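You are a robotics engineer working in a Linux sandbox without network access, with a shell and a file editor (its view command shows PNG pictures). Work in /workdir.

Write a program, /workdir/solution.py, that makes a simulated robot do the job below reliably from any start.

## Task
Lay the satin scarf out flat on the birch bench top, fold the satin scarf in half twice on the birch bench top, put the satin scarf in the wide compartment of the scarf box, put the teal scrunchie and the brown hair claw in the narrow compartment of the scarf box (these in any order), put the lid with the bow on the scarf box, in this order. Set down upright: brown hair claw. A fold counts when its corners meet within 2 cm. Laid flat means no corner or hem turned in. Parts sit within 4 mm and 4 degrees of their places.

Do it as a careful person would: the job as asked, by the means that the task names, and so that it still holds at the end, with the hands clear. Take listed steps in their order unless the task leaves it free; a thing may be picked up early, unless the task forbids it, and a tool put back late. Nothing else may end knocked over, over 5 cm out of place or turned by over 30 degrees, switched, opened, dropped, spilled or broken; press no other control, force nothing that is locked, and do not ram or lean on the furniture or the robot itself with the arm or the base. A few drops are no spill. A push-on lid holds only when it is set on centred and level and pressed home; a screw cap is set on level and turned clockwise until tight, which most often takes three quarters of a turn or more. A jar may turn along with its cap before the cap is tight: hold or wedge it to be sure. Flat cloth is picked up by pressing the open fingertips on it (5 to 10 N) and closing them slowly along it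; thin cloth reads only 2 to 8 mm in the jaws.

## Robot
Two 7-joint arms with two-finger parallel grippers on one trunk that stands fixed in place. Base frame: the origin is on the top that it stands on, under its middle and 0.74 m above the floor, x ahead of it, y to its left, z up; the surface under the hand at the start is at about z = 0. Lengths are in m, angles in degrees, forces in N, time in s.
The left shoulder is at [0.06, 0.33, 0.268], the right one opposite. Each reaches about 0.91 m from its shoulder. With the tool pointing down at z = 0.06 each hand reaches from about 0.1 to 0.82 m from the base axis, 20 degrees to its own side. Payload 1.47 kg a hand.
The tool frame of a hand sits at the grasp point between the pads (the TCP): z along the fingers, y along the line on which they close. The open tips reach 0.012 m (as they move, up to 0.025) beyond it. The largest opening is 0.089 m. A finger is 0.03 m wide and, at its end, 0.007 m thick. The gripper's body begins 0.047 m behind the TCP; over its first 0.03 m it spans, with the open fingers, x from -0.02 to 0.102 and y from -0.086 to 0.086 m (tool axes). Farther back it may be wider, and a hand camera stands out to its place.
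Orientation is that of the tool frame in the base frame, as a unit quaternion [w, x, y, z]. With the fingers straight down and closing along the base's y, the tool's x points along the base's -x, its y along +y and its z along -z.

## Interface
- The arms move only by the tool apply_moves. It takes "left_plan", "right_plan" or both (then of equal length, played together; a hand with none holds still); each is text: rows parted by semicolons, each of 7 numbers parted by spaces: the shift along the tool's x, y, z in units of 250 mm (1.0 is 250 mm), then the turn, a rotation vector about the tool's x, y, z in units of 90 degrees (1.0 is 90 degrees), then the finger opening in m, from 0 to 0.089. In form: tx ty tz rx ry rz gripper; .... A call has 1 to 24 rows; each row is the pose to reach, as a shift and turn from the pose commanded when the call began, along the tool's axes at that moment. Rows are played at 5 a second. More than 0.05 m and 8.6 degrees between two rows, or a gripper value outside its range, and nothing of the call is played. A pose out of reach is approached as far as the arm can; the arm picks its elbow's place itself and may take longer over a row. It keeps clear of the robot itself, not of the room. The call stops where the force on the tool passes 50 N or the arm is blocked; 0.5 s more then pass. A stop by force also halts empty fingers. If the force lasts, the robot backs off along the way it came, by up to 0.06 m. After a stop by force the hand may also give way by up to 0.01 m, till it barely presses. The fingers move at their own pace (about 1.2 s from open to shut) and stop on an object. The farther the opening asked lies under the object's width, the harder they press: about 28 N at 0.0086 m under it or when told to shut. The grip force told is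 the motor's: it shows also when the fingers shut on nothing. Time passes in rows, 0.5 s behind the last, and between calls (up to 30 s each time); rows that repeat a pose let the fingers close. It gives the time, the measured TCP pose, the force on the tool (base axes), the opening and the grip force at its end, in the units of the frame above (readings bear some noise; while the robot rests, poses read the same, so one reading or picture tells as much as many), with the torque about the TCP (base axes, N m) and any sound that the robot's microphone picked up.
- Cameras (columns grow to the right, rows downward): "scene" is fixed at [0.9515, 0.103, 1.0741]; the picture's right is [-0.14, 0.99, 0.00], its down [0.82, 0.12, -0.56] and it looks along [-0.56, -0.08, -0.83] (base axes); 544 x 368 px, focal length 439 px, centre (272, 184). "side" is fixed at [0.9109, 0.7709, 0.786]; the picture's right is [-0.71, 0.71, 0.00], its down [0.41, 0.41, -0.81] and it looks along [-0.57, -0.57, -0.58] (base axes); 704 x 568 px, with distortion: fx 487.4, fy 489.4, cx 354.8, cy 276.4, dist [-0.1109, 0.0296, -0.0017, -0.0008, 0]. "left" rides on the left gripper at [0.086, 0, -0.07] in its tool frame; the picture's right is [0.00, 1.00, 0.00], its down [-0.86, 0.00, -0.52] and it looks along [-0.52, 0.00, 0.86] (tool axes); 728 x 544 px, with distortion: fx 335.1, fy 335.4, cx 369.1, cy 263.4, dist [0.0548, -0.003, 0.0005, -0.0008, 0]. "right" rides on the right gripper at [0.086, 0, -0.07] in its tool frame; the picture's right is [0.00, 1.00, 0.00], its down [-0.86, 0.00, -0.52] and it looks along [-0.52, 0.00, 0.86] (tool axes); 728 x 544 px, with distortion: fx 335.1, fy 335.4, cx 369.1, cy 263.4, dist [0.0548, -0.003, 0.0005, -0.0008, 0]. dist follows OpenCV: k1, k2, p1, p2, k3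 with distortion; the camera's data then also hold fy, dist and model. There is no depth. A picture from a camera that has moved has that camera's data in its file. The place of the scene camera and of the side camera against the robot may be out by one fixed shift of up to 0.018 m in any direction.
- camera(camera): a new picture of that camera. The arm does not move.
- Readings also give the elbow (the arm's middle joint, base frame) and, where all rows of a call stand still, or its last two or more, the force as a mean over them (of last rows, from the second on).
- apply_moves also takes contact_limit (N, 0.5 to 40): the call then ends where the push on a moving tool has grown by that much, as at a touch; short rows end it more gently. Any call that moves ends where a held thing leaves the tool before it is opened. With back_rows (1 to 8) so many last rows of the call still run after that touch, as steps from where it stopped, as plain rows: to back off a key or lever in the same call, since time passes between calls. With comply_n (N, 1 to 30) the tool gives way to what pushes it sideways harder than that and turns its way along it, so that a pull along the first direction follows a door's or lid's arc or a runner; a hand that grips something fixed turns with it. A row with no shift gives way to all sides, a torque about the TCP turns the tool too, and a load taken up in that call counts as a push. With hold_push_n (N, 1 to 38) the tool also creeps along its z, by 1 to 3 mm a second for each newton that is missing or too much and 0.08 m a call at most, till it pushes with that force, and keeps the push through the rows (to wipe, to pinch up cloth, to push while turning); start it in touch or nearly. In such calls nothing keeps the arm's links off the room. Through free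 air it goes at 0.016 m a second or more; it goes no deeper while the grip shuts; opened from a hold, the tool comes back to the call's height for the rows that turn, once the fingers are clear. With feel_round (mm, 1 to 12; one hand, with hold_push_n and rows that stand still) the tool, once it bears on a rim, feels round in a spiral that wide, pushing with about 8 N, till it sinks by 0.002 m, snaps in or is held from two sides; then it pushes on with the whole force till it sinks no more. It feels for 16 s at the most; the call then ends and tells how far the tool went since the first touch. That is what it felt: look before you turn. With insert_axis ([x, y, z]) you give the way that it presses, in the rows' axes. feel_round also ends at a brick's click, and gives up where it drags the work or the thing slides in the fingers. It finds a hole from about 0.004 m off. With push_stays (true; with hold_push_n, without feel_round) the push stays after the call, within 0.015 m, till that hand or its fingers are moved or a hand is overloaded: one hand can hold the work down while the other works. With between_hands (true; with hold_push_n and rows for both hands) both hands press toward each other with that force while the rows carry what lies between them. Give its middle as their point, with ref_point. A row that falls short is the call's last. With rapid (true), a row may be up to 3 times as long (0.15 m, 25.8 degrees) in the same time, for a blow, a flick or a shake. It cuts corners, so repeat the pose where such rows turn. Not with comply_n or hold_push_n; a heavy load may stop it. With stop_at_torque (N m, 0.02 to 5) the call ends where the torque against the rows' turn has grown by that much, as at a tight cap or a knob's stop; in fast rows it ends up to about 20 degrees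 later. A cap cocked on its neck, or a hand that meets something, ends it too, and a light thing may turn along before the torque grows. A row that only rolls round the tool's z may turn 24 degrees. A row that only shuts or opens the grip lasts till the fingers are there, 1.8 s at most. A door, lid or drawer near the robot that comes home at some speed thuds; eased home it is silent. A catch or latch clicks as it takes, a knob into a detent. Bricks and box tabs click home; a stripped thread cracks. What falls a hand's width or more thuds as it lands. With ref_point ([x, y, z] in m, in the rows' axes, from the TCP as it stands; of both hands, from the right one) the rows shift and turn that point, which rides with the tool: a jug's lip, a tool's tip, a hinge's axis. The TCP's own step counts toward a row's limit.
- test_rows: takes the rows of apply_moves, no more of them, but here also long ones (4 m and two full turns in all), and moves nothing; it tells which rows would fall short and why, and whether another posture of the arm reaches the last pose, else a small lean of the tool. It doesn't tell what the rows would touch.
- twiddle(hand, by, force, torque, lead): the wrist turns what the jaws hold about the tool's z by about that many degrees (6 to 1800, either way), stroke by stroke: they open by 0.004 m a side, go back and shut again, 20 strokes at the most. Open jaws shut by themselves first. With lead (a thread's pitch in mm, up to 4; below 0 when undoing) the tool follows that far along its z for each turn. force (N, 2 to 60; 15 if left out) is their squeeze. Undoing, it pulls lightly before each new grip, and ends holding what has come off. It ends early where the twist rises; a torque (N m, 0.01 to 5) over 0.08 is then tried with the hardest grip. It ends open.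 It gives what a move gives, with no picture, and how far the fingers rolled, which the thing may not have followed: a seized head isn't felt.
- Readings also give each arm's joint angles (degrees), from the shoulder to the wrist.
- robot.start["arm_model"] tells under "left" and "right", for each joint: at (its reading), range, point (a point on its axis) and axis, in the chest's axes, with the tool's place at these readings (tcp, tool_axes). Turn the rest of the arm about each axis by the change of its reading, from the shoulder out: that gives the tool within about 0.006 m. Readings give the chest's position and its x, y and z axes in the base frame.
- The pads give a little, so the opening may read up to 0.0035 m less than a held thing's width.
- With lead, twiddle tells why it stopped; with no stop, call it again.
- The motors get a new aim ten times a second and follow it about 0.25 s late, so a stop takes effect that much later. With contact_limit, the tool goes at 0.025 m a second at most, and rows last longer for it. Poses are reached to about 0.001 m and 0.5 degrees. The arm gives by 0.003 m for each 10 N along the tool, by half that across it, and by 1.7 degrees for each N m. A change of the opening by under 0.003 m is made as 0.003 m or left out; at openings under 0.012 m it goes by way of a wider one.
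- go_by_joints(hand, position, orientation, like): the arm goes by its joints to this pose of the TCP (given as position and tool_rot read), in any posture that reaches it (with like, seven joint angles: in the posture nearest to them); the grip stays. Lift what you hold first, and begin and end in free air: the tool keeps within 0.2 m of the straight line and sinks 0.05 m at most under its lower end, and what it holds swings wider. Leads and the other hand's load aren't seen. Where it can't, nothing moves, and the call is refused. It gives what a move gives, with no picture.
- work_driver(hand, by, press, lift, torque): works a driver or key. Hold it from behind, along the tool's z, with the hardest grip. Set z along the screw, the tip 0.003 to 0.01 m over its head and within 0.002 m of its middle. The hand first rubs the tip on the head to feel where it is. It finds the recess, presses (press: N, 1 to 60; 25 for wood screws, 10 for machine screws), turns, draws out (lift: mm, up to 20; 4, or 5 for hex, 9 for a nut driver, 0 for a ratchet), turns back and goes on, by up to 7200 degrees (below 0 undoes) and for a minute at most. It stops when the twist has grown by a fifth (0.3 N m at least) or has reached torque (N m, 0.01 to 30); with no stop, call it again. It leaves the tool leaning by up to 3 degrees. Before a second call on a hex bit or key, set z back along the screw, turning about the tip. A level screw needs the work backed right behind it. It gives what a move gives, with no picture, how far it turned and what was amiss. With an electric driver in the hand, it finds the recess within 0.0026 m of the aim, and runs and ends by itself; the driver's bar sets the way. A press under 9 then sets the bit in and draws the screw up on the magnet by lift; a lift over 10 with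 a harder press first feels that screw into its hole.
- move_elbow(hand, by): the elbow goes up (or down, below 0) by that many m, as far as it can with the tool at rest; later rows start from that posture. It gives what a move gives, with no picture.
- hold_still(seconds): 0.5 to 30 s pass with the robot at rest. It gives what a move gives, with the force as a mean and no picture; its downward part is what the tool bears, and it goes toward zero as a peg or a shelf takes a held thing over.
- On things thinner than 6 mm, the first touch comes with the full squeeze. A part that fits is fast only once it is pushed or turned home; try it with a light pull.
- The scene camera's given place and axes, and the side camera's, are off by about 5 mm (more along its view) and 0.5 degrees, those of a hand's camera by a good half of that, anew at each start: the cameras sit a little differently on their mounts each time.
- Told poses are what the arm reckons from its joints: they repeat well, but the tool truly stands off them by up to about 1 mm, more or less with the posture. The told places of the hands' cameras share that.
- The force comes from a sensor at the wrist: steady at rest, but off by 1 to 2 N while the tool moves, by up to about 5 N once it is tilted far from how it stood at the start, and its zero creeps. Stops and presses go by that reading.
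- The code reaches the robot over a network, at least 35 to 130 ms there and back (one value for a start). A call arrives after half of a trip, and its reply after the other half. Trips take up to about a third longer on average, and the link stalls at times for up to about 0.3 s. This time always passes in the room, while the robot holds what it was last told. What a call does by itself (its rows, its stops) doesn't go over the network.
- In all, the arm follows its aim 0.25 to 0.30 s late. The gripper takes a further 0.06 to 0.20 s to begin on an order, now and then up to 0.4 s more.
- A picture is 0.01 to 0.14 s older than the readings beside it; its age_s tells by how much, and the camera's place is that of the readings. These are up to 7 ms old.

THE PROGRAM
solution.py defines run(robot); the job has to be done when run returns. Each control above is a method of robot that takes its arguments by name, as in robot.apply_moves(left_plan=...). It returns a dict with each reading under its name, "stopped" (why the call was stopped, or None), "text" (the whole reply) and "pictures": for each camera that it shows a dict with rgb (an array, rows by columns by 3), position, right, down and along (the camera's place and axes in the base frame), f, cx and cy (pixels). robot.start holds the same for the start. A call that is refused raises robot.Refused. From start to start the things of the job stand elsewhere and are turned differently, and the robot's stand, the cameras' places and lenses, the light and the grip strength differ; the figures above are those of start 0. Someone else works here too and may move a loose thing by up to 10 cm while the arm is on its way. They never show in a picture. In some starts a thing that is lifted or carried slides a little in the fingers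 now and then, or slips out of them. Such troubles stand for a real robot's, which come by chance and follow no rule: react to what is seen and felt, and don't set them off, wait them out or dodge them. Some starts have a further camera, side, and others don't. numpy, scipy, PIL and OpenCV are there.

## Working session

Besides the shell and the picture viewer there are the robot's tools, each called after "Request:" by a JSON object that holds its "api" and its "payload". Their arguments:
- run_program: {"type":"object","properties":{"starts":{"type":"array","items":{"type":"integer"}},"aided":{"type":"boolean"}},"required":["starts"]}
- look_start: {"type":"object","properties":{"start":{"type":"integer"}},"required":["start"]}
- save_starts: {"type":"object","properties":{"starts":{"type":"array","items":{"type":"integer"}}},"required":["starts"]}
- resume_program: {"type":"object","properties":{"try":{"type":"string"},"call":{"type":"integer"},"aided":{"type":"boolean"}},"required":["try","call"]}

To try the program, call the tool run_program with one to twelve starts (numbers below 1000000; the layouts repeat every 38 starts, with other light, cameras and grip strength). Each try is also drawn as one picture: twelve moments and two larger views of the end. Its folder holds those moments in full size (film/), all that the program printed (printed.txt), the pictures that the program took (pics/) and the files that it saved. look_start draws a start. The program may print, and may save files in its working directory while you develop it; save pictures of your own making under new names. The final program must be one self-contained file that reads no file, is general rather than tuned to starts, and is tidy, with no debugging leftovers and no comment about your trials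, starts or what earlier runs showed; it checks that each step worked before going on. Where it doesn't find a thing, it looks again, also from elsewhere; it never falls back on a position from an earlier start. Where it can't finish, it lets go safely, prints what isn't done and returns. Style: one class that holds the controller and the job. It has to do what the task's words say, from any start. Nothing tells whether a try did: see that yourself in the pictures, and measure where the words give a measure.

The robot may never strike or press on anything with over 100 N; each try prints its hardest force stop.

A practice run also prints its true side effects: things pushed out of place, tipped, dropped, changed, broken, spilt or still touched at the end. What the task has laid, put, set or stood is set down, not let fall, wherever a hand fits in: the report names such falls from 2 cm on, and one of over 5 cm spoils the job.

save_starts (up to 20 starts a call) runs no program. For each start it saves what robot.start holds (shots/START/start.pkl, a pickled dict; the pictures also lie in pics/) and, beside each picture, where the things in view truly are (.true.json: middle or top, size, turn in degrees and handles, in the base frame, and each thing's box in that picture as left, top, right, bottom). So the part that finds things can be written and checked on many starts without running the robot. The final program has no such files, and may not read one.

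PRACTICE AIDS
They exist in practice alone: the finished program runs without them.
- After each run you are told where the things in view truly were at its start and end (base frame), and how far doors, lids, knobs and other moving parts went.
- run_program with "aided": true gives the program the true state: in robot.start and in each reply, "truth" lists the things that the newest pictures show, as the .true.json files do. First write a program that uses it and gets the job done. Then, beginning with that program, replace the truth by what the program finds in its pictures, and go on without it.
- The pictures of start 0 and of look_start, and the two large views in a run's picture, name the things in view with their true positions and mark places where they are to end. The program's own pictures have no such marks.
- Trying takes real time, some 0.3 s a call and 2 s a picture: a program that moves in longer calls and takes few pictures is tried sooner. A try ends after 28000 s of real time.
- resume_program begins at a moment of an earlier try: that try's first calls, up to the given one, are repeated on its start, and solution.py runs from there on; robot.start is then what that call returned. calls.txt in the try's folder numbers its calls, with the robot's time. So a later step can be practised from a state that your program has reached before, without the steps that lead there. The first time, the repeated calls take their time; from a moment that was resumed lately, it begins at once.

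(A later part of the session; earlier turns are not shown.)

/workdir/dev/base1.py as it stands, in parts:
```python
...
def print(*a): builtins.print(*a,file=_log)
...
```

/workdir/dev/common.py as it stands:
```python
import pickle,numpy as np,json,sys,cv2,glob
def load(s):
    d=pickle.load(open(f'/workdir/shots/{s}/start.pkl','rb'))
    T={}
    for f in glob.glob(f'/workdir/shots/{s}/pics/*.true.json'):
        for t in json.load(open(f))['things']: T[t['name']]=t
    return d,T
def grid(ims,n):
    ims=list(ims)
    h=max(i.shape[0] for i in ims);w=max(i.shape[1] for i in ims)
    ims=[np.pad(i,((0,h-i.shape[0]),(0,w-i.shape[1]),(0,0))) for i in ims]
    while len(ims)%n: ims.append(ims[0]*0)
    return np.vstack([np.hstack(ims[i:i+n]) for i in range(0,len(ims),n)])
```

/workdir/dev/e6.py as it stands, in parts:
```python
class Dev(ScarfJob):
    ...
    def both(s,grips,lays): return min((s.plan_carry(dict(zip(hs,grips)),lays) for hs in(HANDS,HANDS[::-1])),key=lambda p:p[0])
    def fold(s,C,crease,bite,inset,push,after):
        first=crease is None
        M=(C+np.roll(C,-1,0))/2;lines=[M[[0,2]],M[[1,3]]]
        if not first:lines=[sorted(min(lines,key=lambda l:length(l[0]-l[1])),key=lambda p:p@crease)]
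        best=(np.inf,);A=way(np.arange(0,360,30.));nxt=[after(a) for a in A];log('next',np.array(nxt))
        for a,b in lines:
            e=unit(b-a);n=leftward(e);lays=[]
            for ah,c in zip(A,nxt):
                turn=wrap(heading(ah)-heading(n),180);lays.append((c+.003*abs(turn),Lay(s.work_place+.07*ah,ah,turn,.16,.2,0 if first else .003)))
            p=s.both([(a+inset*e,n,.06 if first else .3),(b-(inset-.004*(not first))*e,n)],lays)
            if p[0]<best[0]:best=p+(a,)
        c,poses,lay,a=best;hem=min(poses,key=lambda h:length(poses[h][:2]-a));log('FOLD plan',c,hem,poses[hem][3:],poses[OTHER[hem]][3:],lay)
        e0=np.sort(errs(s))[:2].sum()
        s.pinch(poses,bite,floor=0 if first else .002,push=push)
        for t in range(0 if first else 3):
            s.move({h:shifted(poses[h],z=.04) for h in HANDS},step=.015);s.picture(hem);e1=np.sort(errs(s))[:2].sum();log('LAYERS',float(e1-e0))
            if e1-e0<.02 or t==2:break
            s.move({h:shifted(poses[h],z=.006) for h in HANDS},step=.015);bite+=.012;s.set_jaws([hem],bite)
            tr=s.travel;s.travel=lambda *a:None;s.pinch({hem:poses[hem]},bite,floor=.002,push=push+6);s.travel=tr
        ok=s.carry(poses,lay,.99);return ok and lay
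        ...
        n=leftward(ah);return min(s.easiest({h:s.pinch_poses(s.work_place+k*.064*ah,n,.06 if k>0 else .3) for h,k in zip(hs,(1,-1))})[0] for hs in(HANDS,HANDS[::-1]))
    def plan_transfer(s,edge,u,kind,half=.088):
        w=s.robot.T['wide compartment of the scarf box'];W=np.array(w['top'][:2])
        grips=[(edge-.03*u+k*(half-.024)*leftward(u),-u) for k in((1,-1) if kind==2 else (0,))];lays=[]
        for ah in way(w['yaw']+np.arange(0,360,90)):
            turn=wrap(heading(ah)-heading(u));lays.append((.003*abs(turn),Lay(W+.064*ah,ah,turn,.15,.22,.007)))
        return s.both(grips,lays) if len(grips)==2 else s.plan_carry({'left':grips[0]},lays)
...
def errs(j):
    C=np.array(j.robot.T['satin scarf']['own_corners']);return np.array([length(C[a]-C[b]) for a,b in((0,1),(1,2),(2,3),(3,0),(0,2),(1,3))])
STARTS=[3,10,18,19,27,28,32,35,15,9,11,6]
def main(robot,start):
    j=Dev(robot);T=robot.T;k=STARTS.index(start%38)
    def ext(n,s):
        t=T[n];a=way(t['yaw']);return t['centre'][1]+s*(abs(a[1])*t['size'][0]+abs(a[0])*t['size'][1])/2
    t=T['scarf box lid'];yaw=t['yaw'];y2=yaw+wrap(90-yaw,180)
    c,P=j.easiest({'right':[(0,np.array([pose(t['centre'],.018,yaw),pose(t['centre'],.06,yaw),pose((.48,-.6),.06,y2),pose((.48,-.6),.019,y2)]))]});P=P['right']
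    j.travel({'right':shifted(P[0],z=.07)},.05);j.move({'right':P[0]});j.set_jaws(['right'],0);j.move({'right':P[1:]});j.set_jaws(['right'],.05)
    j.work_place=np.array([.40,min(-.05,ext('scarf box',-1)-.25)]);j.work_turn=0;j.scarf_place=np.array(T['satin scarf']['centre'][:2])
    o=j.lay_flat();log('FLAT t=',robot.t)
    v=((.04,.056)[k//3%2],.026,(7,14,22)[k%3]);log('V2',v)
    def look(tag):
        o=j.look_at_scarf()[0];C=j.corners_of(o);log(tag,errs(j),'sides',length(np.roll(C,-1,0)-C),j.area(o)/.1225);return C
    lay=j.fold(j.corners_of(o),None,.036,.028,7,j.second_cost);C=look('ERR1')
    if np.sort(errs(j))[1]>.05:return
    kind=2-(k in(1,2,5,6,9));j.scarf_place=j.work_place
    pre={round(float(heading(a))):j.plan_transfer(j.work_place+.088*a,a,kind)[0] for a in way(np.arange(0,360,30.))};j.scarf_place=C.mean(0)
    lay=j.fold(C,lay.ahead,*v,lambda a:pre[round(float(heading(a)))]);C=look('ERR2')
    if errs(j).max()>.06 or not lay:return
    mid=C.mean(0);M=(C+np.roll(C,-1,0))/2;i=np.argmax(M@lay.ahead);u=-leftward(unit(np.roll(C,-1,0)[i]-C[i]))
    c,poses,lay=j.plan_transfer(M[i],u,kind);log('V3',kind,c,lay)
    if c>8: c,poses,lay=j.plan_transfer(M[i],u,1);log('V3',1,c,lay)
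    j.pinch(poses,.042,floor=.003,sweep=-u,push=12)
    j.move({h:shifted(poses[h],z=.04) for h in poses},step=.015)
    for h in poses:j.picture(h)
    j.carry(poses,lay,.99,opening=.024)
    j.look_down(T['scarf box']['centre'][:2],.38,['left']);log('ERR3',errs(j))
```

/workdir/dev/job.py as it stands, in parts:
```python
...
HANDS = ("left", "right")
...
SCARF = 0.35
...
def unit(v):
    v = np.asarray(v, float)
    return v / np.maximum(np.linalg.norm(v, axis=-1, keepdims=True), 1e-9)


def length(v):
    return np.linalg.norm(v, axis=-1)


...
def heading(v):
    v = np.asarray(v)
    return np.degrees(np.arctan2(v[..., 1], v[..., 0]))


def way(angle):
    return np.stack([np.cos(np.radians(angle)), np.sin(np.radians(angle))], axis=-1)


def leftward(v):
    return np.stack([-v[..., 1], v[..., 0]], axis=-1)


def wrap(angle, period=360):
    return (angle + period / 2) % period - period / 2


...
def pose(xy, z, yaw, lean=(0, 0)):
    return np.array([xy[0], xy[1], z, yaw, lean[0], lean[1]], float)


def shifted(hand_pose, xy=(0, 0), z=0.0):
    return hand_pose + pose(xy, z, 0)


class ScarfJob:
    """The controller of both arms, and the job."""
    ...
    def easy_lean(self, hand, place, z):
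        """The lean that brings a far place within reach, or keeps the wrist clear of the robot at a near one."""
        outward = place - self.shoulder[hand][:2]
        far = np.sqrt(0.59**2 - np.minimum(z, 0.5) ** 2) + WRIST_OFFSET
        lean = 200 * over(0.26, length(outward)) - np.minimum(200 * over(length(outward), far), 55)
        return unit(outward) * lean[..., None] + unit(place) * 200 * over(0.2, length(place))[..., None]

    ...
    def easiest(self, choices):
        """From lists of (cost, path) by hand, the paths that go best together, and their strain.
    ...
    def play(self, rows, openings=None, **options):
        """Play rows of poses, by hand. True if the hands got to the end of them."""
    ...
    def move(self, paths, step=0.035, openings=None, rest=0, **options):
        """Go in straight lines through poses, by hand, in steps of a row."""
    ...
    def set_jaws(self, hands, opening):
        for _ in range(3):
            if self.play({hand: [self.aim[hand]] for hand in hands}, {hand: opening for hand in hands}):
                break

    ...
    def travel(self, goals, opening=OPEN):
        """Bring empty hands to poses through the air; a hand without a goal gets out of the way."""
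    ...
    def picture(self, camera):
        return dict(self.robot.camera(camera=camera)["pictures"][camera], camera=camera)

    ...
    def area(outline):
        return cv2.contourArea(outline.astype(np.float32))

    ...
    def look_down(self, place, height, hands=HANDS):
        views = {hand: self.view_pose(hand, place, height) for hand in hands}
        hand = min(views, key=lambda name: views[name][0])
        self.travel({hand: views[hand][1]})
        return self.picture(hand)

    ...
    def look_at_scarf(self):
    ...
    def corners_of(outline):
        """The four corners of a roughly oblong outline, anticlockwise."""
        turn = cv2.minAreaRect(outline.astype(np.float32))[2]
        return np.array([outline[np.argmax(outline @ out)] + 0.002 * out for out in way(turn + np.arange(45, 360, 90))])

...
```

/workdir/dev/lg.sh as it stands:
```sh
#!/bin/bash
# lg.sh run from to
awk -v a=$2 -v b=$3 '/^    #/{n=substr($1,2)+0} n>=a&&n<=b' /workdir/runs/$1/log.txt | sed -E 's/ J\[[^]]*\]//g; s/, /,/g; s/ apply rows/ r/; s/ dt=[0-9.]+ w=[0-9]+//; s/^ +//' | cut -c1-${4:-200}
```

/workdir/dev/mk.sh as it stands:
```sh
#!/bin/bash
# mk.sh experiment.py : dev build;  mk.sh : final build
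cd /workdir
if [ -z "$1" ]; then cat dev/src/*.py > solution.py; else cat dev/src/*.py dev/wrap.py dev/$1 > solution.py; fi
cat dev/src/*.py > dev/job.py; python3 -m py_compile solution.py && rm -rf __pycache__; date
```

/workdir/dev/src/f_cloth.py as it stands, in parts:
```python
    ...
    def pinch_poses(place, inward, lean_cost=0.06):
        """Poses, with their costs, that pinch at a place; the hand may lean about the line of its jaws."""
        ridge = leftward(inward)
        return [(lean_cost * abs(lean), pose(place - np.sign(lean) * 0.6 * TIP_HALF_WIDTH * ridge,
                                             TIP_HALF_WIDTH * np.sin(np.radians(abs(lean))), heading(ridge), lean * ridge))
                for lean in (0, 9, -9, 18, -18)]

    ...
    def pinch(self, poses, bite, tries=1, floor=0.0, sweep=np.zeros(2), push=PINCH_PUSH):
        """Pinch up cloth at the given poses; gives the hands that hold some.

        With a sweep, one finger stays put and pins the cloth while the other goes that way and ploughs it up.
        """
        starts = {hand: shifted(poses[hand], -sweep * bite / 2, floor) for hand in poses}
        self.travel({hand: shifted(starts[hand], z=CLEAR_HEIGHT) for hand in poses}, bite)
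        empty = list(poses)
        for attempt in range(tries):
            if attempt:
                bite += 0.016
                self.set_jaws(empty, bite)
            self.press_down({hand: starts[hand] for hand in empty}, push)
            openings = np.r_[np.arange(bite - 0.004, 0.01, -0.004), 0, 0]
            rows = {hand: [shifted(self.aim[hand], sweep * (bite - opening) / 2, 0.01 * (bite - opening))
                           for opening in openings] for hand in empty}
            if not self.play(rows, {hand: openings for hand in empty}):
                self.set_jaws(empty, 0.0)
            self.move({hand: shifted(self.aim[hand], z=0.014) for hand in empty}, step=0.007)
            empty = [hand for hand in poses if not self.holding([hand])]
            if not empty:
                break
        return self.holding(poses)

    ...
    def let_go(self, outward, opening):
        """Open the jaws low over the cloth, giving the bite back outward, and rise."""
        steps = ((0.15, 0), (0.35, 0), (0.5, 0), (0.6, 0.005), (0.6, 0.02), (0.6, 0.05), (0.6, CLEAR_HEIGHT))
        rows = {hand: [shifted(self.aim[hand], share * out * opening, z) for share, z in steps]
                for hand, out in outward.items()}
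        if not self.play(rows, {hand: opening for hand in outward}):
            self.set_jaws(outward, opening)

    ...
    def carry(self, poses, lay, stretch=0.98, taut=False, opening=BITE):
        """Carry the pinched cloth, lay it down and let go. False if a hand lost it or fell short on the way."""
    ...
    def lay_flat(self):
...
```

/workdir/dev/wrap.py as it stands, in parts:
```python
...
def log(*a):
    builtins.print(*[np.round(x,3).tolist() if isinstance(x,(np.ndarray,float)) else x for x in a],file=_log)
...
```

```bash
cd /workdir/dev; python3 an.py 009 | grep ' 2 |' | cut -c1-210; grep -h -E '^(FLAT|END)' ../runs/009*/log.txt ../runs/010*/log.txt | tr '\n' ' '; ./lg.sh 010_start95 8 32 170
```

```text
009/41 2 | len ttbb [179 177 169 172] lift [143 140 139 143] -> [158 154 130 153] side [87 94 87 87] [93 98 92 93] -> [96 99 102 94] 2.4/5 3.2/8
009/47 2 | len ttbb [173 170 176 181] lift [134 130 124 147] -> [146 145 105 142] side [90 95 89 88] [89 92 110 96] -> [93 93 114 93] 2.7/3 2.3/5
009/48 2 | len ttbb [173 172 171 173] lift [144 142 141 144] -> [159 156 149 132] side [80 79 73 87] [83 83 73 86] -> [73 78 43 65] 2.3/8 2.3/6
009/56 2 | len ttbb [171 156 179 189] lift [143 131 149 162] -> [153 137 130 115] side [90 97 89 60] [91 108 91 68] -> [94 114 100 73] 2.4/11 2.1/11
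009/57 2 | len ttbb [173 171 176 177] lift [141 135 147 148] -> [190 141 146 185] side [82 89 90 86] [73 83 85 82] -> [10 83 62 27] 11.6/24 2.3/28
009/65 2 | len ttbb [178 164 176 184] lift [128 141 130 142] -> [145 160 121 148] side [98 95 95 58] [116 93 102 66] -> [114 88 98 60] 2.4/28 2.4/10
009/66 2 | len ttbb [176 168 168 181] lift [161 150 158 164] -> [167 160 162 118] side [78 94 83 70] [74 91 78 71] -> [63 80 63 44] 72.0/9 68.7/9
009/70 2 | len ttbb [170 168 180 181] lift [146 144 144 145] -> [162 159 140 149] side [93 83 94 89] [94 88 96 92] -> [91 88 89 79] 3.2/5 1.9/4
009/73 2 | len ttbb [180 169 166 180] lift [143 142 129 145] -> [161 163 136 163] side [97 91 92 84] [102 92 102 96] -> [94 83 81 76] 4.0/7 2.0/22
FLAT t= 89.0 END t=181 wall=948 FLAT t= 116.5 END t=151 wall=1116 FLAT t= 125.0 END t=218 wall=1048 FLAT t= 207.0 END t=293 wall=1251 FLAT t= 110.7 END t=141 wall=569 END t=366 wall=1742 FLAT t= 138.3 END t=218 wall=1072 FLAT t= 110.9 END t=178 wall=811 FLAT t= 137.2 END t=243 wall=1240 FLAT t= 75.3 END t=225 wall=1202 FLAT t= 105.9 END t=194 wall=940 FLAT t= 84.7 END t=177 wall=957 FLAT t= 225.7 END t=374 wall=1572 FLAT t= 120.4 END t=218 wall=1103 FLAT t= 106.8 END t=197 wall=1011 FLAT t= 103.6 END t=213 wall=1114 FLAT t= 138.4 END t=257 wall=1192 FLAT t= 120.3 END t=242 wall=1244 FLAT t= 108.8 END t=246 wall=1267 FLAT t= 243.3 END t=366 wall=1655 FLAT t= 147.2 END t=261 wall=1303 FLAT t= 112.4 END t=247 wall=1231 #8 r 6 {'rapid': True} t=14 |l [0.204,0.082,0.11] F[0.3,0.2,0.0] gap 0.0417/0.0 |r [0.224,-0.124,0.111] F[-0.2,0.1,0.4] gap 0.0423/0.0
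#9 r 2  t=15 |l [0.204,0.081,0.04] F[0.3,0.2,0.0] gap 0.0417/0.0 |r [0.224,-0.124,0.041] F[0.0,-0.4,0.1] gap 0.0423/0.1
#10 r 4 {'contact_limit': 11} t=17 |l [0.204,0.08,0.026] F[0.0,0.8,5.7] gap 0.042/0.3 |r [0.225,-0.123,0.025] F[-0.4,-0.4,4.3] gap 0.0428/0.3
#11 r 1  t=18 |l [0.204,0.08,0.026] F[0.1,0.2,6.6] gap 0.042/1.0 |r [0.225,-0.123,0.025] F[-0.4,0.1,4.6] gap 0.0428/0.2
#12 r 1  t=19 |l [0.204,0.08,0.026] F[0.1,0.4,6.3] gap 0.042/0.3 |r [0.225,-0.122,0.025] F[-0.4,0.0,8.5] gap 0.0411/0.6
#13 r 9  t=34 |l [0.205,0.079,0.026] F[0.8,-0.1,5.8] gap 0.002/22.8 |r [0.225,-0.122,0.026] F[0.0,0.2,4.9] gap 0.002/22.7
#14 r 2  t=34 |l [0.204,0.081,0.037] F[0.1,0.0,0.0] gap 0.002/22.6 |r [0.224,-0.124,0.037] F[-0.2,0.2,0.0] gap 0.002/22.6
HELD 2.0/23 2.0/23
#15 r 14  t=38 |l [0.278,0.086,0.446] F[0.1,-0.2,-0.1] gap 0.002/22.8 |r [0.299,-0.114,0.445] F[-0.3,0.1,-0.3] gap 0.002/22.7
#16 r 15 {'contact_limit': 1.5} t=40 |l [0.277,0.094,0.445] F[0.2,-1.7,0.1] gap 0.002/22.4 |r [0.299,-0.122,0.446] F[0.0,1.4,0.0] gap 0.002/22.7
! 16 stopped in row 5 (left hand): the force on the tool changed by as much as was asked; the commanded pose now lies on the row's line,as far along as the tool got
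TAUT 0.213
#17 r 12  t=43 |l [0.626,0.056,0.442] F[-2.5,-1.3,-0.4] gap 0.002/23.4 |r [0.628,-0.166,0.443] F[0.1,-0.1,0.0] gap 0.002/22.8
#18 r 19  t=48 |l [0.252,0.05,0.033] F[0.1,-0.2,0.4] gap 0.002/23.1 |r [0.251,-0.163,0.033] F[0.1,0.3,0.2] gap 0.002/22.5
#19 r 7  t=50 |l [0.24,0.069,0.119] F[0.1,-0.2,-0.1] gap 0.036/0.0 |r [0.241,-0.182,0.118] F[0.0,0.1,-0.3] gap 0.036/0.0
> look_at_scarf #19
#20 r 7 {'rapid': True} t=53 |l [0.406,0.49,0.196] F[0.1,-0.3,0.2] gap 0.036/0.0 |r [0.351,-0.028,0.494] F[0.0,0.0,-0.2] gap 0.0876/0.0
pic 21 right [[0.551,-0.234,0.006],[0.567,0.115,0.0],[0.249,0.024,0.0],[0.202,-0.204,0.002]] 0.9 0.024
flat? 0.919 [0.341,0.278,0.351,0.349] [0.449,0.482]
TWO 0 1 (0.0,0,0.005) (0.0,1,0.002)
#22 r 7 {'rapid': True} t=56 |l [0.542,0.091,0.111] F[0.4,-0.2,0.3] gap 0.036/0.1 |r [0.531,-0.21,0.112] F[-0.2,-0.1,0.0] gap 0.0355/0.1
#23 r 2  t=58 |l [0.542,0.091,0.041] F[0.3,-0.2,0.1] gap 0.036/0.1 |r [0.531,-0.21,0.04] F[-0.1,-0.1,0.1] gap 0.0355/0.0
#24 r 4 {'contact_limit': 11} t=59 |l [0.542,0.09,0.026] F[-0.2,0.0,3.9] gap 0.036/0.5 |r [0.532,-0.21,0.026] F[-0.5,-0.2,5.5] gap 0.0355/0.1
#25 r 1  t=60 |l [0.543,0.089,0.026] F[-0.1,0.4,5.2] gap 0.036/0.0 |r [0.532,-0.21,0.026] F[-0.7,-0.2,5.9] gap 0.0355/0.3
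#26 r 8  t=82 |l [0.543,0.09,0.026] F[0.6,0.0,4.2] gap 0.002/4.4 |r [0.532,-0.211,0.026] F[0.0,-0.2,4.9] gap 0.0/18.4
#27 r 2  t=83 |l [0.542,0.09,0.037] F[-0.1,-0.1,-0.1] gap 0.002/3.8 |r [0.53,-0.211,0.037] F[-0.1,0.0,-0.1] gap 0.0/18.5
#28 r 1  t=84 |r [0.53,-0.21,0.037] F[-0.2,-0.1,-0.2] gap 0.052/0.1
#29 r 1  t=85 |r [0.53,-0.211,0.04] F[-0.2,0.1,0.0] gap 0.052/0.0
#30 r 4 {'contact_limit': 11} t=87 |r [0.531,-0.211,0.024] F[-0.3,-0.2,2.5] gap 0.052/0.1
#31 r 1  t=88 |r [0.531,-0.211,0.024] F[-0.6,-0.3,4.6] gap 0.0524/1.2
#32 r 1  t=88 |r [0.531,-0.21,0.024] F[-0.7,-0.2,6.2] gap 0.0524/1.7
```

```bash
cd /workdir/dev; python3 - <<'E'
s=open('src/f_cloth.py').read()
s=s.replace('''            rows = {hand: [shifted(self.aim[hand], sweep * (bite - opening) / 2, 0.01 * (bite - opening))
                           for opening in openings] for hand in empty}
''','''            rows = {hand: [shifted(self.aim[hand], sweep * (bite - opening) / 2, 0.01 * (bite - opening))
                           + self.sway(hand) * (-1) ** row * (row < len(openings) - 2)
                           for row, opening in enumerate(openings)] for hand in empty}
''')
open('src/f_cloth.py','w').write(s)
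e=open('e6.py').read()
head=e[:e.index('    def fold(s')]
tr=e[e.index('    def plan_transfer'):e.index('def main')]
new='''    def sway(s,h): return pose((0,0),0,.6) if s.k%2 else pose(.0006*way(s.aim[h][3]),0,0)
    def tc(s): return np.array(s.robot.T['satin scarf']['own_corners'])[:,:2]
    def snap(s,tag,o,u,hs=HANDS[:1]):
        for h in hs:s.picture(h)
        f=lambda v:str(np.int32(np.round(v*1e3)).tolist()).replace(',','');C=s.tc()[s.I]-o;log('SNAP',tag,f(C@u),f(C@leftward(u)))
    def order(s,u,first):
        C=s.tc();far=C@u>C.mean(0)@u;lf=C@leftward(u)>C.mean(0)@leftward(u)
        if first: s.I=np.argsort(2*lf+far);s.tops=~far
        else: s.I=np.argsort(2*far+(s.tops==far))
    def fold_over(s,C,edges,s0,m,lean,rel,push):
        first=len(edges)==4;floor=0 if first else .004;best=(np.inf,)
        for i in edges:
            A=C[[i,(i+1)%4]];B=C[[i-1,(i+2)%4]];u=unit((B-A).sum(0));e=unit(A[1]-A[0])
            for hs,ln in itertools.product((HANDS,HANDS[::-1]),(lean,lean/2)):
                ch={}
                for h,a,b,v in zip(hs,A,B,(e,-e)):
                    D=b-a-(2*s0+.003)*u;ch[h]=[]
                    for cost,g in s.pinch_poses(a+s0*u+.019*v,u,.2):
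                        ch[h].append((cost,np.array([g+pose(t*D,z,0,t*t*ln*u) for t,z in((0,0),(.1,.04),(.3,.088),(.5,.116),(.72,.092),(.92,.036),(1,.006+floor))])))
                c,paths=s.easiest(ch);c+=.1*(lean-ln)
                if c<best[0]:best=(c,paths,u,ln,B.mean(0))
        c,P,u,lean,o=best;log('V1 over',float(c),u,lean,P['left'][0,3:],P['right'][0,3:]);s.order(u,first);s.snap('flat',o,u,())
        if len(s.pinch({h:P[h][0] for h in P},s0-m,sweep=u,push=push))<2:
            s.snap('miss',o,u,HANDS);s.let_go({h:-u for h in P},.036);return None
        s.move({h:P[h][1] for h in P},step=.02);s.snap('lift',o,u,HANDS)
        s.move({h:P[h][2:] for h in P},step=.025);s.snap('end',o,u,HANDS)
        ops=np.minimum(np.arange(1,8)*.012,(.036,.012)[rel]);xs=np.array([.004,.011,.018,.026,.034,.042,.05])+(.005,0)[rel]*(np.arange(7)>3)
        s.play({h:[shifted(s.aim[h],x*u,op/2*np.sin(np.radians(lean))) for x,op in zip(xs,ops)] for h in P},{h:ops for h in P})
        s.move({h:shifted(s.aim[h],z=.05) for h in P});s.snap('free',o,u,HANDS);return -u
    def drape(s,C,edges,d,bite,lean,push):
        first=len(edges)==4;floor=0 if first else .004;best=(np.inf,);xh=d+bite/2-.006;L=SCARF-d-bite/2+.003
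        prof=np.array([(xh+.035,L+.03,1),(xh+.02,L,1),(xh-.06,L-.04,1),(xh-.205,.135,1),(xh-.16,.126,.7),(-.06,.083,.3),(-.02,.035,0),(0,.007+floor,0)])
        for i in edges:
            A=C[[i,(i+1)%4]];B=C[[i-1,(i+2)%4]];u=unit((B-A).sum(0));e=unit(A[1]-A[0]);mid=A.mean(0)+d*u
            for hs,ah in itertools.product((HANDS,HANDS[::-1]),way(np.arange(0,360,90 if first else 45.))):
                turn=wrap(heading(ah)-heading(-u));end=s.work_place+(.0875-xh)*ah;ch={}
                if abs(turn)>110:continue
                for h,a,v in zip(hs,A,(e,-e)):
                    ch[h]=[]
                    for cost,g in s.pinch_poses(a+d*u+.019*v,u,.2):
                        r=length(g[:2]-mid);b=heading(g[:2]-mid);p=[g,shifted(g,.1*u,.15)]
                        p+=[pose((mid+.15*u)*(1-t)+t*(end+prof[0,0]*ah)+r*way(b+t*turn),L+.05,g[3]+t*turn,-t*lean*ah) for t in(0,.5)]
                        p+=[pose(end+x*ah+r*way(b+turn),z,g[3]+turn,-l*lean*ah) for x,z,l in prof];p=np.array(p)
                        p[1:,4:]+=s.easy_lean(h,p[1:,:2],p[1:,2])*(lean==0)+(r<.1)*5*way(b+turn*np.r_[0,0,.5,[1]*8]);ch[h].append((cost,p))
                c,paths=s.easiest(ch);c+=.003*abs(turn)
                if c<best[0]:best=(c,paths,u,ah,end,turn)
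        c,P,u,ah,end,turn=best;log('V1 drape',float(c),u,ah,lean,P['left'][0,3:],P['right'][0,3:]);s.order(u,first)
        if len(s.pinch({h:P[h][0] for h in P},bite,push=push))<2:
            s.let_go({h:-u for h in P},.036);return None
        o=end+xh*ah;s.move({h:P[h][1:5] for h in P},rest=2);s.snap('hang',o,ah,HANDS)
        s.move({h:P[h][5:8] for h in P},step=.025);s.snap('half',o,ah,HANDS)
        T=s.tc()[s.I];out=[unit(P[h][-1,:2]-end) for h in P];want=[P[h][-1,:2]+xh*ah+.019*v for h,v in zip(P,out)]
        if first: fix=[min(T[[1,3]]-w,key=length) for w in want];sd=np.mean(fix,0)@leftward(ah);fix=[(f@ah)*ah+sd*leftward(ah) for f in fix]
        else: fix=[min(T[2:].mean(0)-want,key=length)]*2
        s.move({h:P[h][8:]+pose(f,0,0) for h,f in zip(P,fix)},step=.025);s.snap('end',o+np.mean(fix,0),ah)
        s.let_go({h:ah for h in P},.036);s.snap('free',o+np.mean(fix,0),ah);s.scarf_place=s.work_place;return -ah
'''
main='''def main(robot,start):
    j=Dev(robot);T=robot.T;k=j.k=STARTS.index(start%38)
    def ext(n,s):
        t=T[n];a=way(t['yaw']);return t['centre'][1]+s*(abs(a[1])*t['size'][0]+abs(a[0])*t['size'][1])/2
    t=T['scarf box lid'];yaw=t['yaw'];y2=yaw+wrap(90-yaw,180)
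    c,P=j.easiest({'right':[(0,np.array([pose(t['centre'],.018,yaw),pose(t['centre'],.03,yaw),pose((.48,-.6),.03,y2),pose((.48,-.6),.019,y2)]))]});P=P['right']
    j.travel({'right':shifted(P[0],z=.07)},.05);j.move({'right':P[0]});j.set_jaws(['right'],0);j.move({'right':P[1:]});j.set_jaws(['right'],.05)
    j.work_place=np.array([.41,min(-.06,ext('scarf box',-1)-.25)]);j.work_turn=0;j.scarf_place=np.array(T['satin scarf']['centre'][:2])
    def cs(o):
        C=j.corners_of(o);t=j.tc();D=[]
        for i,c in enumerate(C):
            n=t[length(t-c)<.035]
            if len(n):D.append(sum(a*((n-c)@a).max() for a in(unit(c-C[i-1]),unit(c-C[(i+1)%4]))))
        log('OFFSET',np.array(D));return C+(np.mean(D,0) if D else 0)
    def look(tag):
        o=j.look_at_scarf()[0];C=cs(o);log(tag,errs(j),'sides',length(np.roll(C,-1,0)-C),j.area(o)/.1225);return C
    v=[(s0,m,ln,rel) for s0,m in((.038,-.003),(.04,.004)) for ln in(10,35) for rel in(0,1)][k%8];log('V2',v if k<8 else 'drape')
    for t in range(3):
        C=cs(j.lay_flat());log('FLAT t=',robot.t)
        u=j.fold_over(C,range(4),*v,8) if k<8 and t==0 else j.drape(C,range(4),.028,.038,0,8);C=look('ERR1')
        if np.sort(errs(j))[1]<.025:break
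        if robot.t>220:return
    for t in range(2):
        sides=length(np.roll(C,-1,0)-C);ed=(0,2) if sides[0]<sides[1] else (1,3)
        u=j.fold_over(C,ed,v[0]+.006*t,v[1]+.002*t,*v[2:],14) if k<8 else j.drape(C,ed,.028,.04,40,14);C=look('ERR2')
        if u is not None:break
    if errs(j).max()>.06 or robot.t>250:return
    M=(C+np.roll(C,-1,0))/2;i=np.argmax(M@u);u=-leftward(unit(np.roll(C,-1,0)[i]-C[i]))
    c,poses,lay=j.plan_transfer(M[i],u,1);log('V3',c,lay);j.snap('before',j.tc().mean(0),-u,())
    j.pinch(poses,.042,floor=.002,sweep=-u,push=12);j.carry(poses,lay,.99,opening=.024)
    j.look_down(T['scarf box']['centre'][:2],.38,['left']);log('ERR3',errs(j));j.snap('boxed',j.tc().mean(0),-lay.ahead,())
'''
open('e10.py','w').write(head+new+tr+main)
E
./mk.sh e10.py; for s in 3 18 15; do python3 fake.py $s | grep -v '^   !' | grep -vE '^(SNAP|OFFSET|>)'; done
```

```text
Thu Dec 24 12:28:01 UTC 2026
V2 (0.038, -0.003, 10, 0)
flat? 0.303 [0.233, 0.157, 0.227, 0.141] [0.263, 0.286]
TWO 0 88 (5.4, 3, 0.057) (2.0, 0, 0.061)
HELD 2.0/0 2.0/0
TAUT 0.29
flat? 1.0 [0.353, 0.353, 0.353, 0.353] [0.499, 0.499]
FLAT t= 39.0
V1 over 0.067 [0.0, -1.0] 10 [0.0, 0.0, 0.0] [0.0, 0.0, 0.0]
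HELD 2.0/0 2.0/0
ERR1 [0.0, 0.0, 0.0, 0.0, 0.0, 0.0] sides [0.179, 0.353, 0.179, 0.353] 0.503
V1 over 1.928 [1.0, -0.0] 10 [90.0, 0.0, 0.0] [-90.0, 0.0, 0.0]
HELD 2.0/0 2.0/0
ERR2 [0.0, 0.0, 0.0, 0.0, 0.0, 0.0] sides [0.179, 0.179, 0.179, 0.179] 0.253
V3 0.18 Lay(end=array([0.396, 0.335]), ahead=array([-1.0000000e+00,  1.2246468e-16]), turn=np.float64(0.0), hang=0.15, top=0.22, floor=0.007, lean=0.0)
HELD 2.0/0
ERR3 [0.0, 0.0, 0.0, 0.0, 0.0, 0.0]
END t=99 wall=1
V2 (0.038, -0.003, 35, 0)
flat? 0.275 [0.193, 0.153, 0.275, 0.151] [0.27, 0.282]
TWO 180 -85 (4.6, 3, 0.005) (0.5, 0, 0.045)
HELD 2.0/0 2.0/0
TAUT 0.29
flat? 1.0 [0.353, 0.353, 0.353, 0.353] [0.499, 0.499]
FLAT t= 36.4
V1 over 2.666 [0.0, 1.0] 17.5 [0.0, 0.0, 0.0] [-0.0, 0.0, 0.0]
HELD 2.0/0 2.0/0
ERR1 [0.0, 0.0, 0.0, 0.0, 0.0, 0.0] sides [0.179, 0.353, 0.179, 0.353] 0.503
V1 over 3.975 [1.0, 0.0] 17.5 [90.0, 0.0, 0.0] [-90.0, 0.0, 0.0]
HELD 2.0/0 2.0/0
ERR2 [0.0, 0.0, 0.0, 0.0, 0.0, 0.0] sides [0.179, 0.179, 0.179, 0.179] 0.253
V3 0.192 Lay(end=array([0.4481559 , 0.23646441]), ahead=array([-0.99756405,  0.06975647]), turn=np.float64(-4.0), hang=0.15, top=0.22, floor=0.007, lean=0.0)
HELD 2.0/0
ERR3 [0.0, 0.0, 0.0, 0.0, 0.0, 0.0]
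END t=97 wall=1
V2 drape
flat? 0.353 [0.106, 0.261, 0.171, 0.239] [0.282, 0.286]
TWO 0 36 (0.6, 3, 0.002) (7.9, 1, 0.063)
HELD 2.0/0 2.0/0
TAUT 0.29
flat? 1.0 [0.353, 0.353, 0.353, 0.353] [0.499, 0.499]
FLAT t= 36.6
V1 drape 1.674 [-1.0, 0.0] [1.0, 0.0] 0 [-90.0, 0.0, 0.0] [90.0, 0.0, 0.0]
HELD 2.0/0 2.0/0
ERR1 [0.0, 0.0, 0.0, 0.0, 0.0, 0.0] sides [0.179, 0.353, 0.179, 0.353] 0.503
V1 drape 11.647 [-1.0, 0.0] [0.707, -0.707] 40 [90.0, 0.0, 9.0] [90.0, 0.0, 0.0]
HELD 2.0/0 2.0/0
ERR2 [0.0, 0.0, 0.0, 0.0, 0.0, 0.0] sides [0.179, 0.179, 0.179, 0.179] 0.253
V3 0.048 Lay(end=array([0.44488305, 0.30599025]), ahead=array([-0.01745241,  0.9998477 ]), turn=np.float64(1.0), hang=0.15, top=0.22, floor=0.007, lean=0.0)
HELD 2.0/0
ERR3 [0.0, 0.0, 0.0, 0.0, 0.0, 0.0]
END t=106 wall=1
```

```bash
cd /workdir/dev; grep -h -B3 -A2 'other arm' ../runs/009_start49/log.txt | cut -c1-330 | head -12; cat > t4.py <<'E'
from common import *
from job import *
class R: start=load(3)[0]
j=ScarfJob(R)
def cost(C,i,lean):
    A=C[[i,(i+1)%4]];B=C[[i-1,(i+2)%4]];u=unit((B-A).sum(0));e=unit(A[1]-A[0]);s0=.038;r=[]
    for hs in(HANDS,HANDS[::-1]):
        ch={}
        for h,a,b,v in zip(hs,A,B,(e,-e)):
            D=b-a-(2*s0+.003)*u;ch[h]=[(c,np.array([g+pose(t*D,z,0,t*t*lean*u) for t,z in((0,0),(.3,.088),(.5,.116),(.72,.092),(1,.006))])) for c,g in j.pinch_poses(a+s0*u+.019*v,u,.1)]
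        r.append(j.easiest(ch)[0])
    return min(r),np.array([(A[0]+B[0])/2,(A[1]+B[1])/2,B[1],B[0]]),int(heading(u))
for W in((.41,-.06),(.41,-.16)):
  for turn in(0,15,45,75):
    C=np.array(W)+.2475*way(turn+np.arange(45,360,90))
    for i in range(4):
        c1=[cost(C,i,l) for l in(0,20,35)];D=c1[0][1]
        print(W,c1[0][2],np.round([c[0] for c in c1],1),*[(cost(D,k,0)[2],np.round([cost(D,k,l)[0] for l in(0,20,35)],1).tolist()) for k in(1,3)])
E
python3 t4.py
```

```text
    #37 apply rows 2  t=133 dt=1.9 w=9 |l [0.228, -0.057, 0.034] F[-0.1, -0.4, -0.1] gap 0.002/4.1 J[49, 12, 16, 139, -8, 28, 76] |r [0.515, -0.041, 0.033] F[0.0, 0.0, 0.3] gap 0.002/3.8 J[79, 43, -52, 109, 45, 50, 0]
HELD 2.0/4 2.0/4
    #38 apply rows 14  t=135 dt=1.6 w=10 |l [0.23, -0.056, 0.156] F[-0.2, -0.4, -0.4] gap 0.002/3.6 J[46, -3, 19, 133, 1, 50, 68] |r [0.512, -0.039, 0.159] F[0.3, 0.0, 0.0] gap 0.002/4.0 J[87, 32, -64, 105, 32, 63, 7]
   ! 38 left hand out of reach, approached as far as the arm can: row 4 (row 4: the arm would meet the other arm; short by 0.004 m and 0.0 degrees)
> put_cloth_down #38
    #39 apply rows 4  t=136 dt=1.5 w=10 |l [0.259, -0.059, 0.045] F[-0.2, 0.0, 0.3] gap 0.002/3.8 J[45, 13, 16, 135, -6, 32, 71] |r [0.542, -0.041, 0.046] F[0.4, 0.1, 0.3] gap 0.002/4.0 J[74, 45, -51, 103, 43, 54, 0]
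(0.41, -0.06) -90 [0.4 0.4 3.5] (0, [3.7, 4.2, 17.0]) (180, [2.8, 15.6, 27.1])
(0.41, -0.06) 0 [1.7 1.7 2.3] (90, [4.1, 19.5, 31.6]) (-90, [4.2, 8.7, 35.6])
(0.41, -0.06) 90 [0.4 2.8 3.8] (180, [2.0, 4.2, 8.6]) (0, [2.0, 2.0, 3.1])
(0.41, -0.06) 180 [ 1.4  7.3 13.7] (-90, [3.0, 3.5, 5.6]) (90, [2.8, 3.7, 4.2])
(0.41, -0.06) -75 [ 1.5  2.4 40.5] (14, [2.6, 2.8, 6.8]) (-165, [2.6, 15.3, 26.3])
(0.41, -0.06) 14 [0.7 0.7 3.9] (105, [12.6, 14.3, 14.3]) (-75, [12.1, 33.9, 76.5])
(0.41, -0.06) 105 [1.4 2.5 2.5] (-165, [2.8, 6.5, 9.0]) (14, [2.9, 2.9, 8.8])
(0.41, -0.06) -165 [ 0.6 12.1 27.6] (-75, [2.9, 4.2, 42.0]) (105, [2.9, 2.9, 3.0])
(0.41, -0.06) -45 [ 1.  32.5 76.2] (44, [2.3, 3.8, 43.5]) (-135, [2.3, 2.3, 2.4])
(0.41, -0.06) 44 [ 0.4  1.2 29.2] (135, [2.5, 2.7, 2.8]) (-45, [2.5, 41.0, 85.1])
(0.41, -0.06) 135 [1.  2.3 4.6] (-135, [2.3, 4.3, 22.5]) (45, [2.3, 2.6, 27.1])
(0.41, -0.06) -135 [0.5 2.  8.2] (-45, [2.7, 32.3, 76.3]) (135, [2.7, 3.5, 12.3])
(0.41, -0.06) -14 [ 1.7  1.9 24.9] (75, [3.2, 11.5, 43.4]) (-105, [3.3, 3.9, 4.1])
(0.41, -0.06) 75 [ 0.4  2.1 10.4] (165, [2.0, 8.0, 8.7]) (-15, [2.0, 2.2, 24.1])
(0.41, -0.06) 165 [1.7 4.  4. ] (-105, [2.2, 2.5, 9.4]) (75, [2.2, 2.5, 4.4])
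(0.41, -0.06) -105 [0.4 0.4 1.4] (-14, [4.2, 4.6, 44.4]) (165, [4.2, 11.6, 8.8])
(0.41, -0.16) -90 [ 0.6 19.1 59.2] (0, [9.7, 18.0, 52.8]) (180, [8.8, 36.5, 45.2])
(0.41, -0.16) 0 [6.2 6.3 8.7] (90, [10.5, 16.2, 19.3]) (-90, [11.5, 56.4, 97.4])
(0.41, -0.16) 90 [0.5 1.5 1.5] (180, [2.1, 6.5, 10.2]) (0, [2.2, 2.2, 3.9])
(0.41, -0.16) 180 [ 5.3 30.3 43.3] (-90, [3.4, 20.4, 60.5]) (90, [3.3, 9.0, 10.2])
(0.41, -0.16) -75 [  2.6  56.8 100.8] (14, [2.7, 3.5, 9.8]) (-165, [2.7, 8.0, 21.0])
(0.41, -0.16) 14 [1. 1. 1.] (105, [33.2, 31.1, 37.5]) (-75, [31.2, 90.1, 133.4])
(0.41, -0.16) 105 [2.8 2.8 4.2] (-165, [2.9, 20.9, 45.5]) (14, [2.9, 3.0, 3.0])
(0.41, -0.16) -165 [ 0.9  7.6 24.3] (-75, [4.9, 59.0, 103.5]) (105, [5.0, 4.3, 5.5])
(0.41, -0.16) -45 [ 16.5  77.  121.2] (44, [2.3, 2.7, 15.3]) (-135, [2.3, 2.7, 4.4])
(0.41, -0.16) 44 [0.5 0.5 2.9] (135, [20.9, 19.3, 19.4]) (-45, [19.1, 80.1, 124.5])
(0.41, -0.16) 135 [18.4 18.5 18.5] (-135, [2.3, 10.8, 39.9]) (45, [2.4, 2.4, 3.0])
(0.41, -0.16) -135 [ 0.5  3.  26. ] (-45, [18.5, 78.0, 121.9]) (135, [20.5, 20.8, 20.9])
(0.41, -0.16) -14 [ 4.8  8.6 51.2] (75, [3.4, 5.0, 12.0]) (-105, [3.5, 20.2, 56.8])
(0.41, -0.16) 75 [0.4 0.6 1.8] (165, [1.9, 7.8, 6.7]) (-14, [1.9, 4.3, 47.0])
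(0.41, -0.16) 165 [ 4.  20.8 22.8] (-105, [2.6, 10.2, 34.1]) (75, [2.6, 2.7, 2.5])
(0.41, -0.16) -105 [ 0.4  1.2 29.7] (-14, [8.2, 44.0, 83.4]) (165, [7.4, 30.2, 31.5])
```

```bash
cd /workdir/dev; python3 - <<'E'
s=open('e10.py').read()
s=s.replace("c+=.1*(lean-ln)","c+=.2*(lean-ln)+first*(3*(u[1]<-.7)+2*(u[0]>.7)+3*(u[1]>.7)*(s.k in(0,3,5,6)))")
s=s.replace("for ln in(10,35)","for ln in(0,22)").replace(".028,.04,40,14",".028,.04,25,14").replace("*(lean==0)+","+")
s=s.replace("min(-.06,ext('scarf box',-1)-.25)","min(-.06,ext('scarf box',-1)-.23)")
open('e10.py','w').write(s)
E
./mk.sh e10.py; for s in 3 15; do python3 fake.py $s | grep -E '^(V|CRASH|END|ERR3)'|cut -c1-150; done
```

```text
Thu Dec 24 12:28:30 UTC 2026
V2 (0.038, -0.003, 0, 0)
V1 over 1.787 [-1.0, 0.0] 0 [-90.0, 0.0, 0.0] [90.0, 0.0, 0.0]
V1 over 2.066 [-1.0, 0.0] 0 [90.0, 0.0, 0.0] [-90.0, 0.0, 0.0]
V3 0.45 Lay(end=array([0.46 , 0.399]), ahead=array([6.123234e-17, 1.000000e+00]), turn=np.float64(90.0), hang=0.15, top=0.22, floor=0.007, lean=0.0)
ERR3 [0.0, 0.0, 0.0, 0.0, 0.0, 0.0]
END t=99 wall=1
V2 drape
V1 drape 1.66 [-1.0, 0.0] [1.0, 0.0] 0 [-90.0, 0.0, 0.0] [90.0, 0.0, 0.0]
V1 drape 2.42 [1.0, 0.0] [-1.0, 0.0] 25 [90.0, 0.0, 0.0] [-90.0, 0.0, 0.0]
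V3 0.453 Lay(end=array([0.44488305, 0.30599025]), ahead=array([-0.01745241,  0.9998477 ]), turn=np.float64(91.0), hang=0.15, top=0.22, floor=0.007, le
ERR3 [0.0, 0.0, 0.0, 0.0, 0.0, 0.0]
END t=105 wall=1
```

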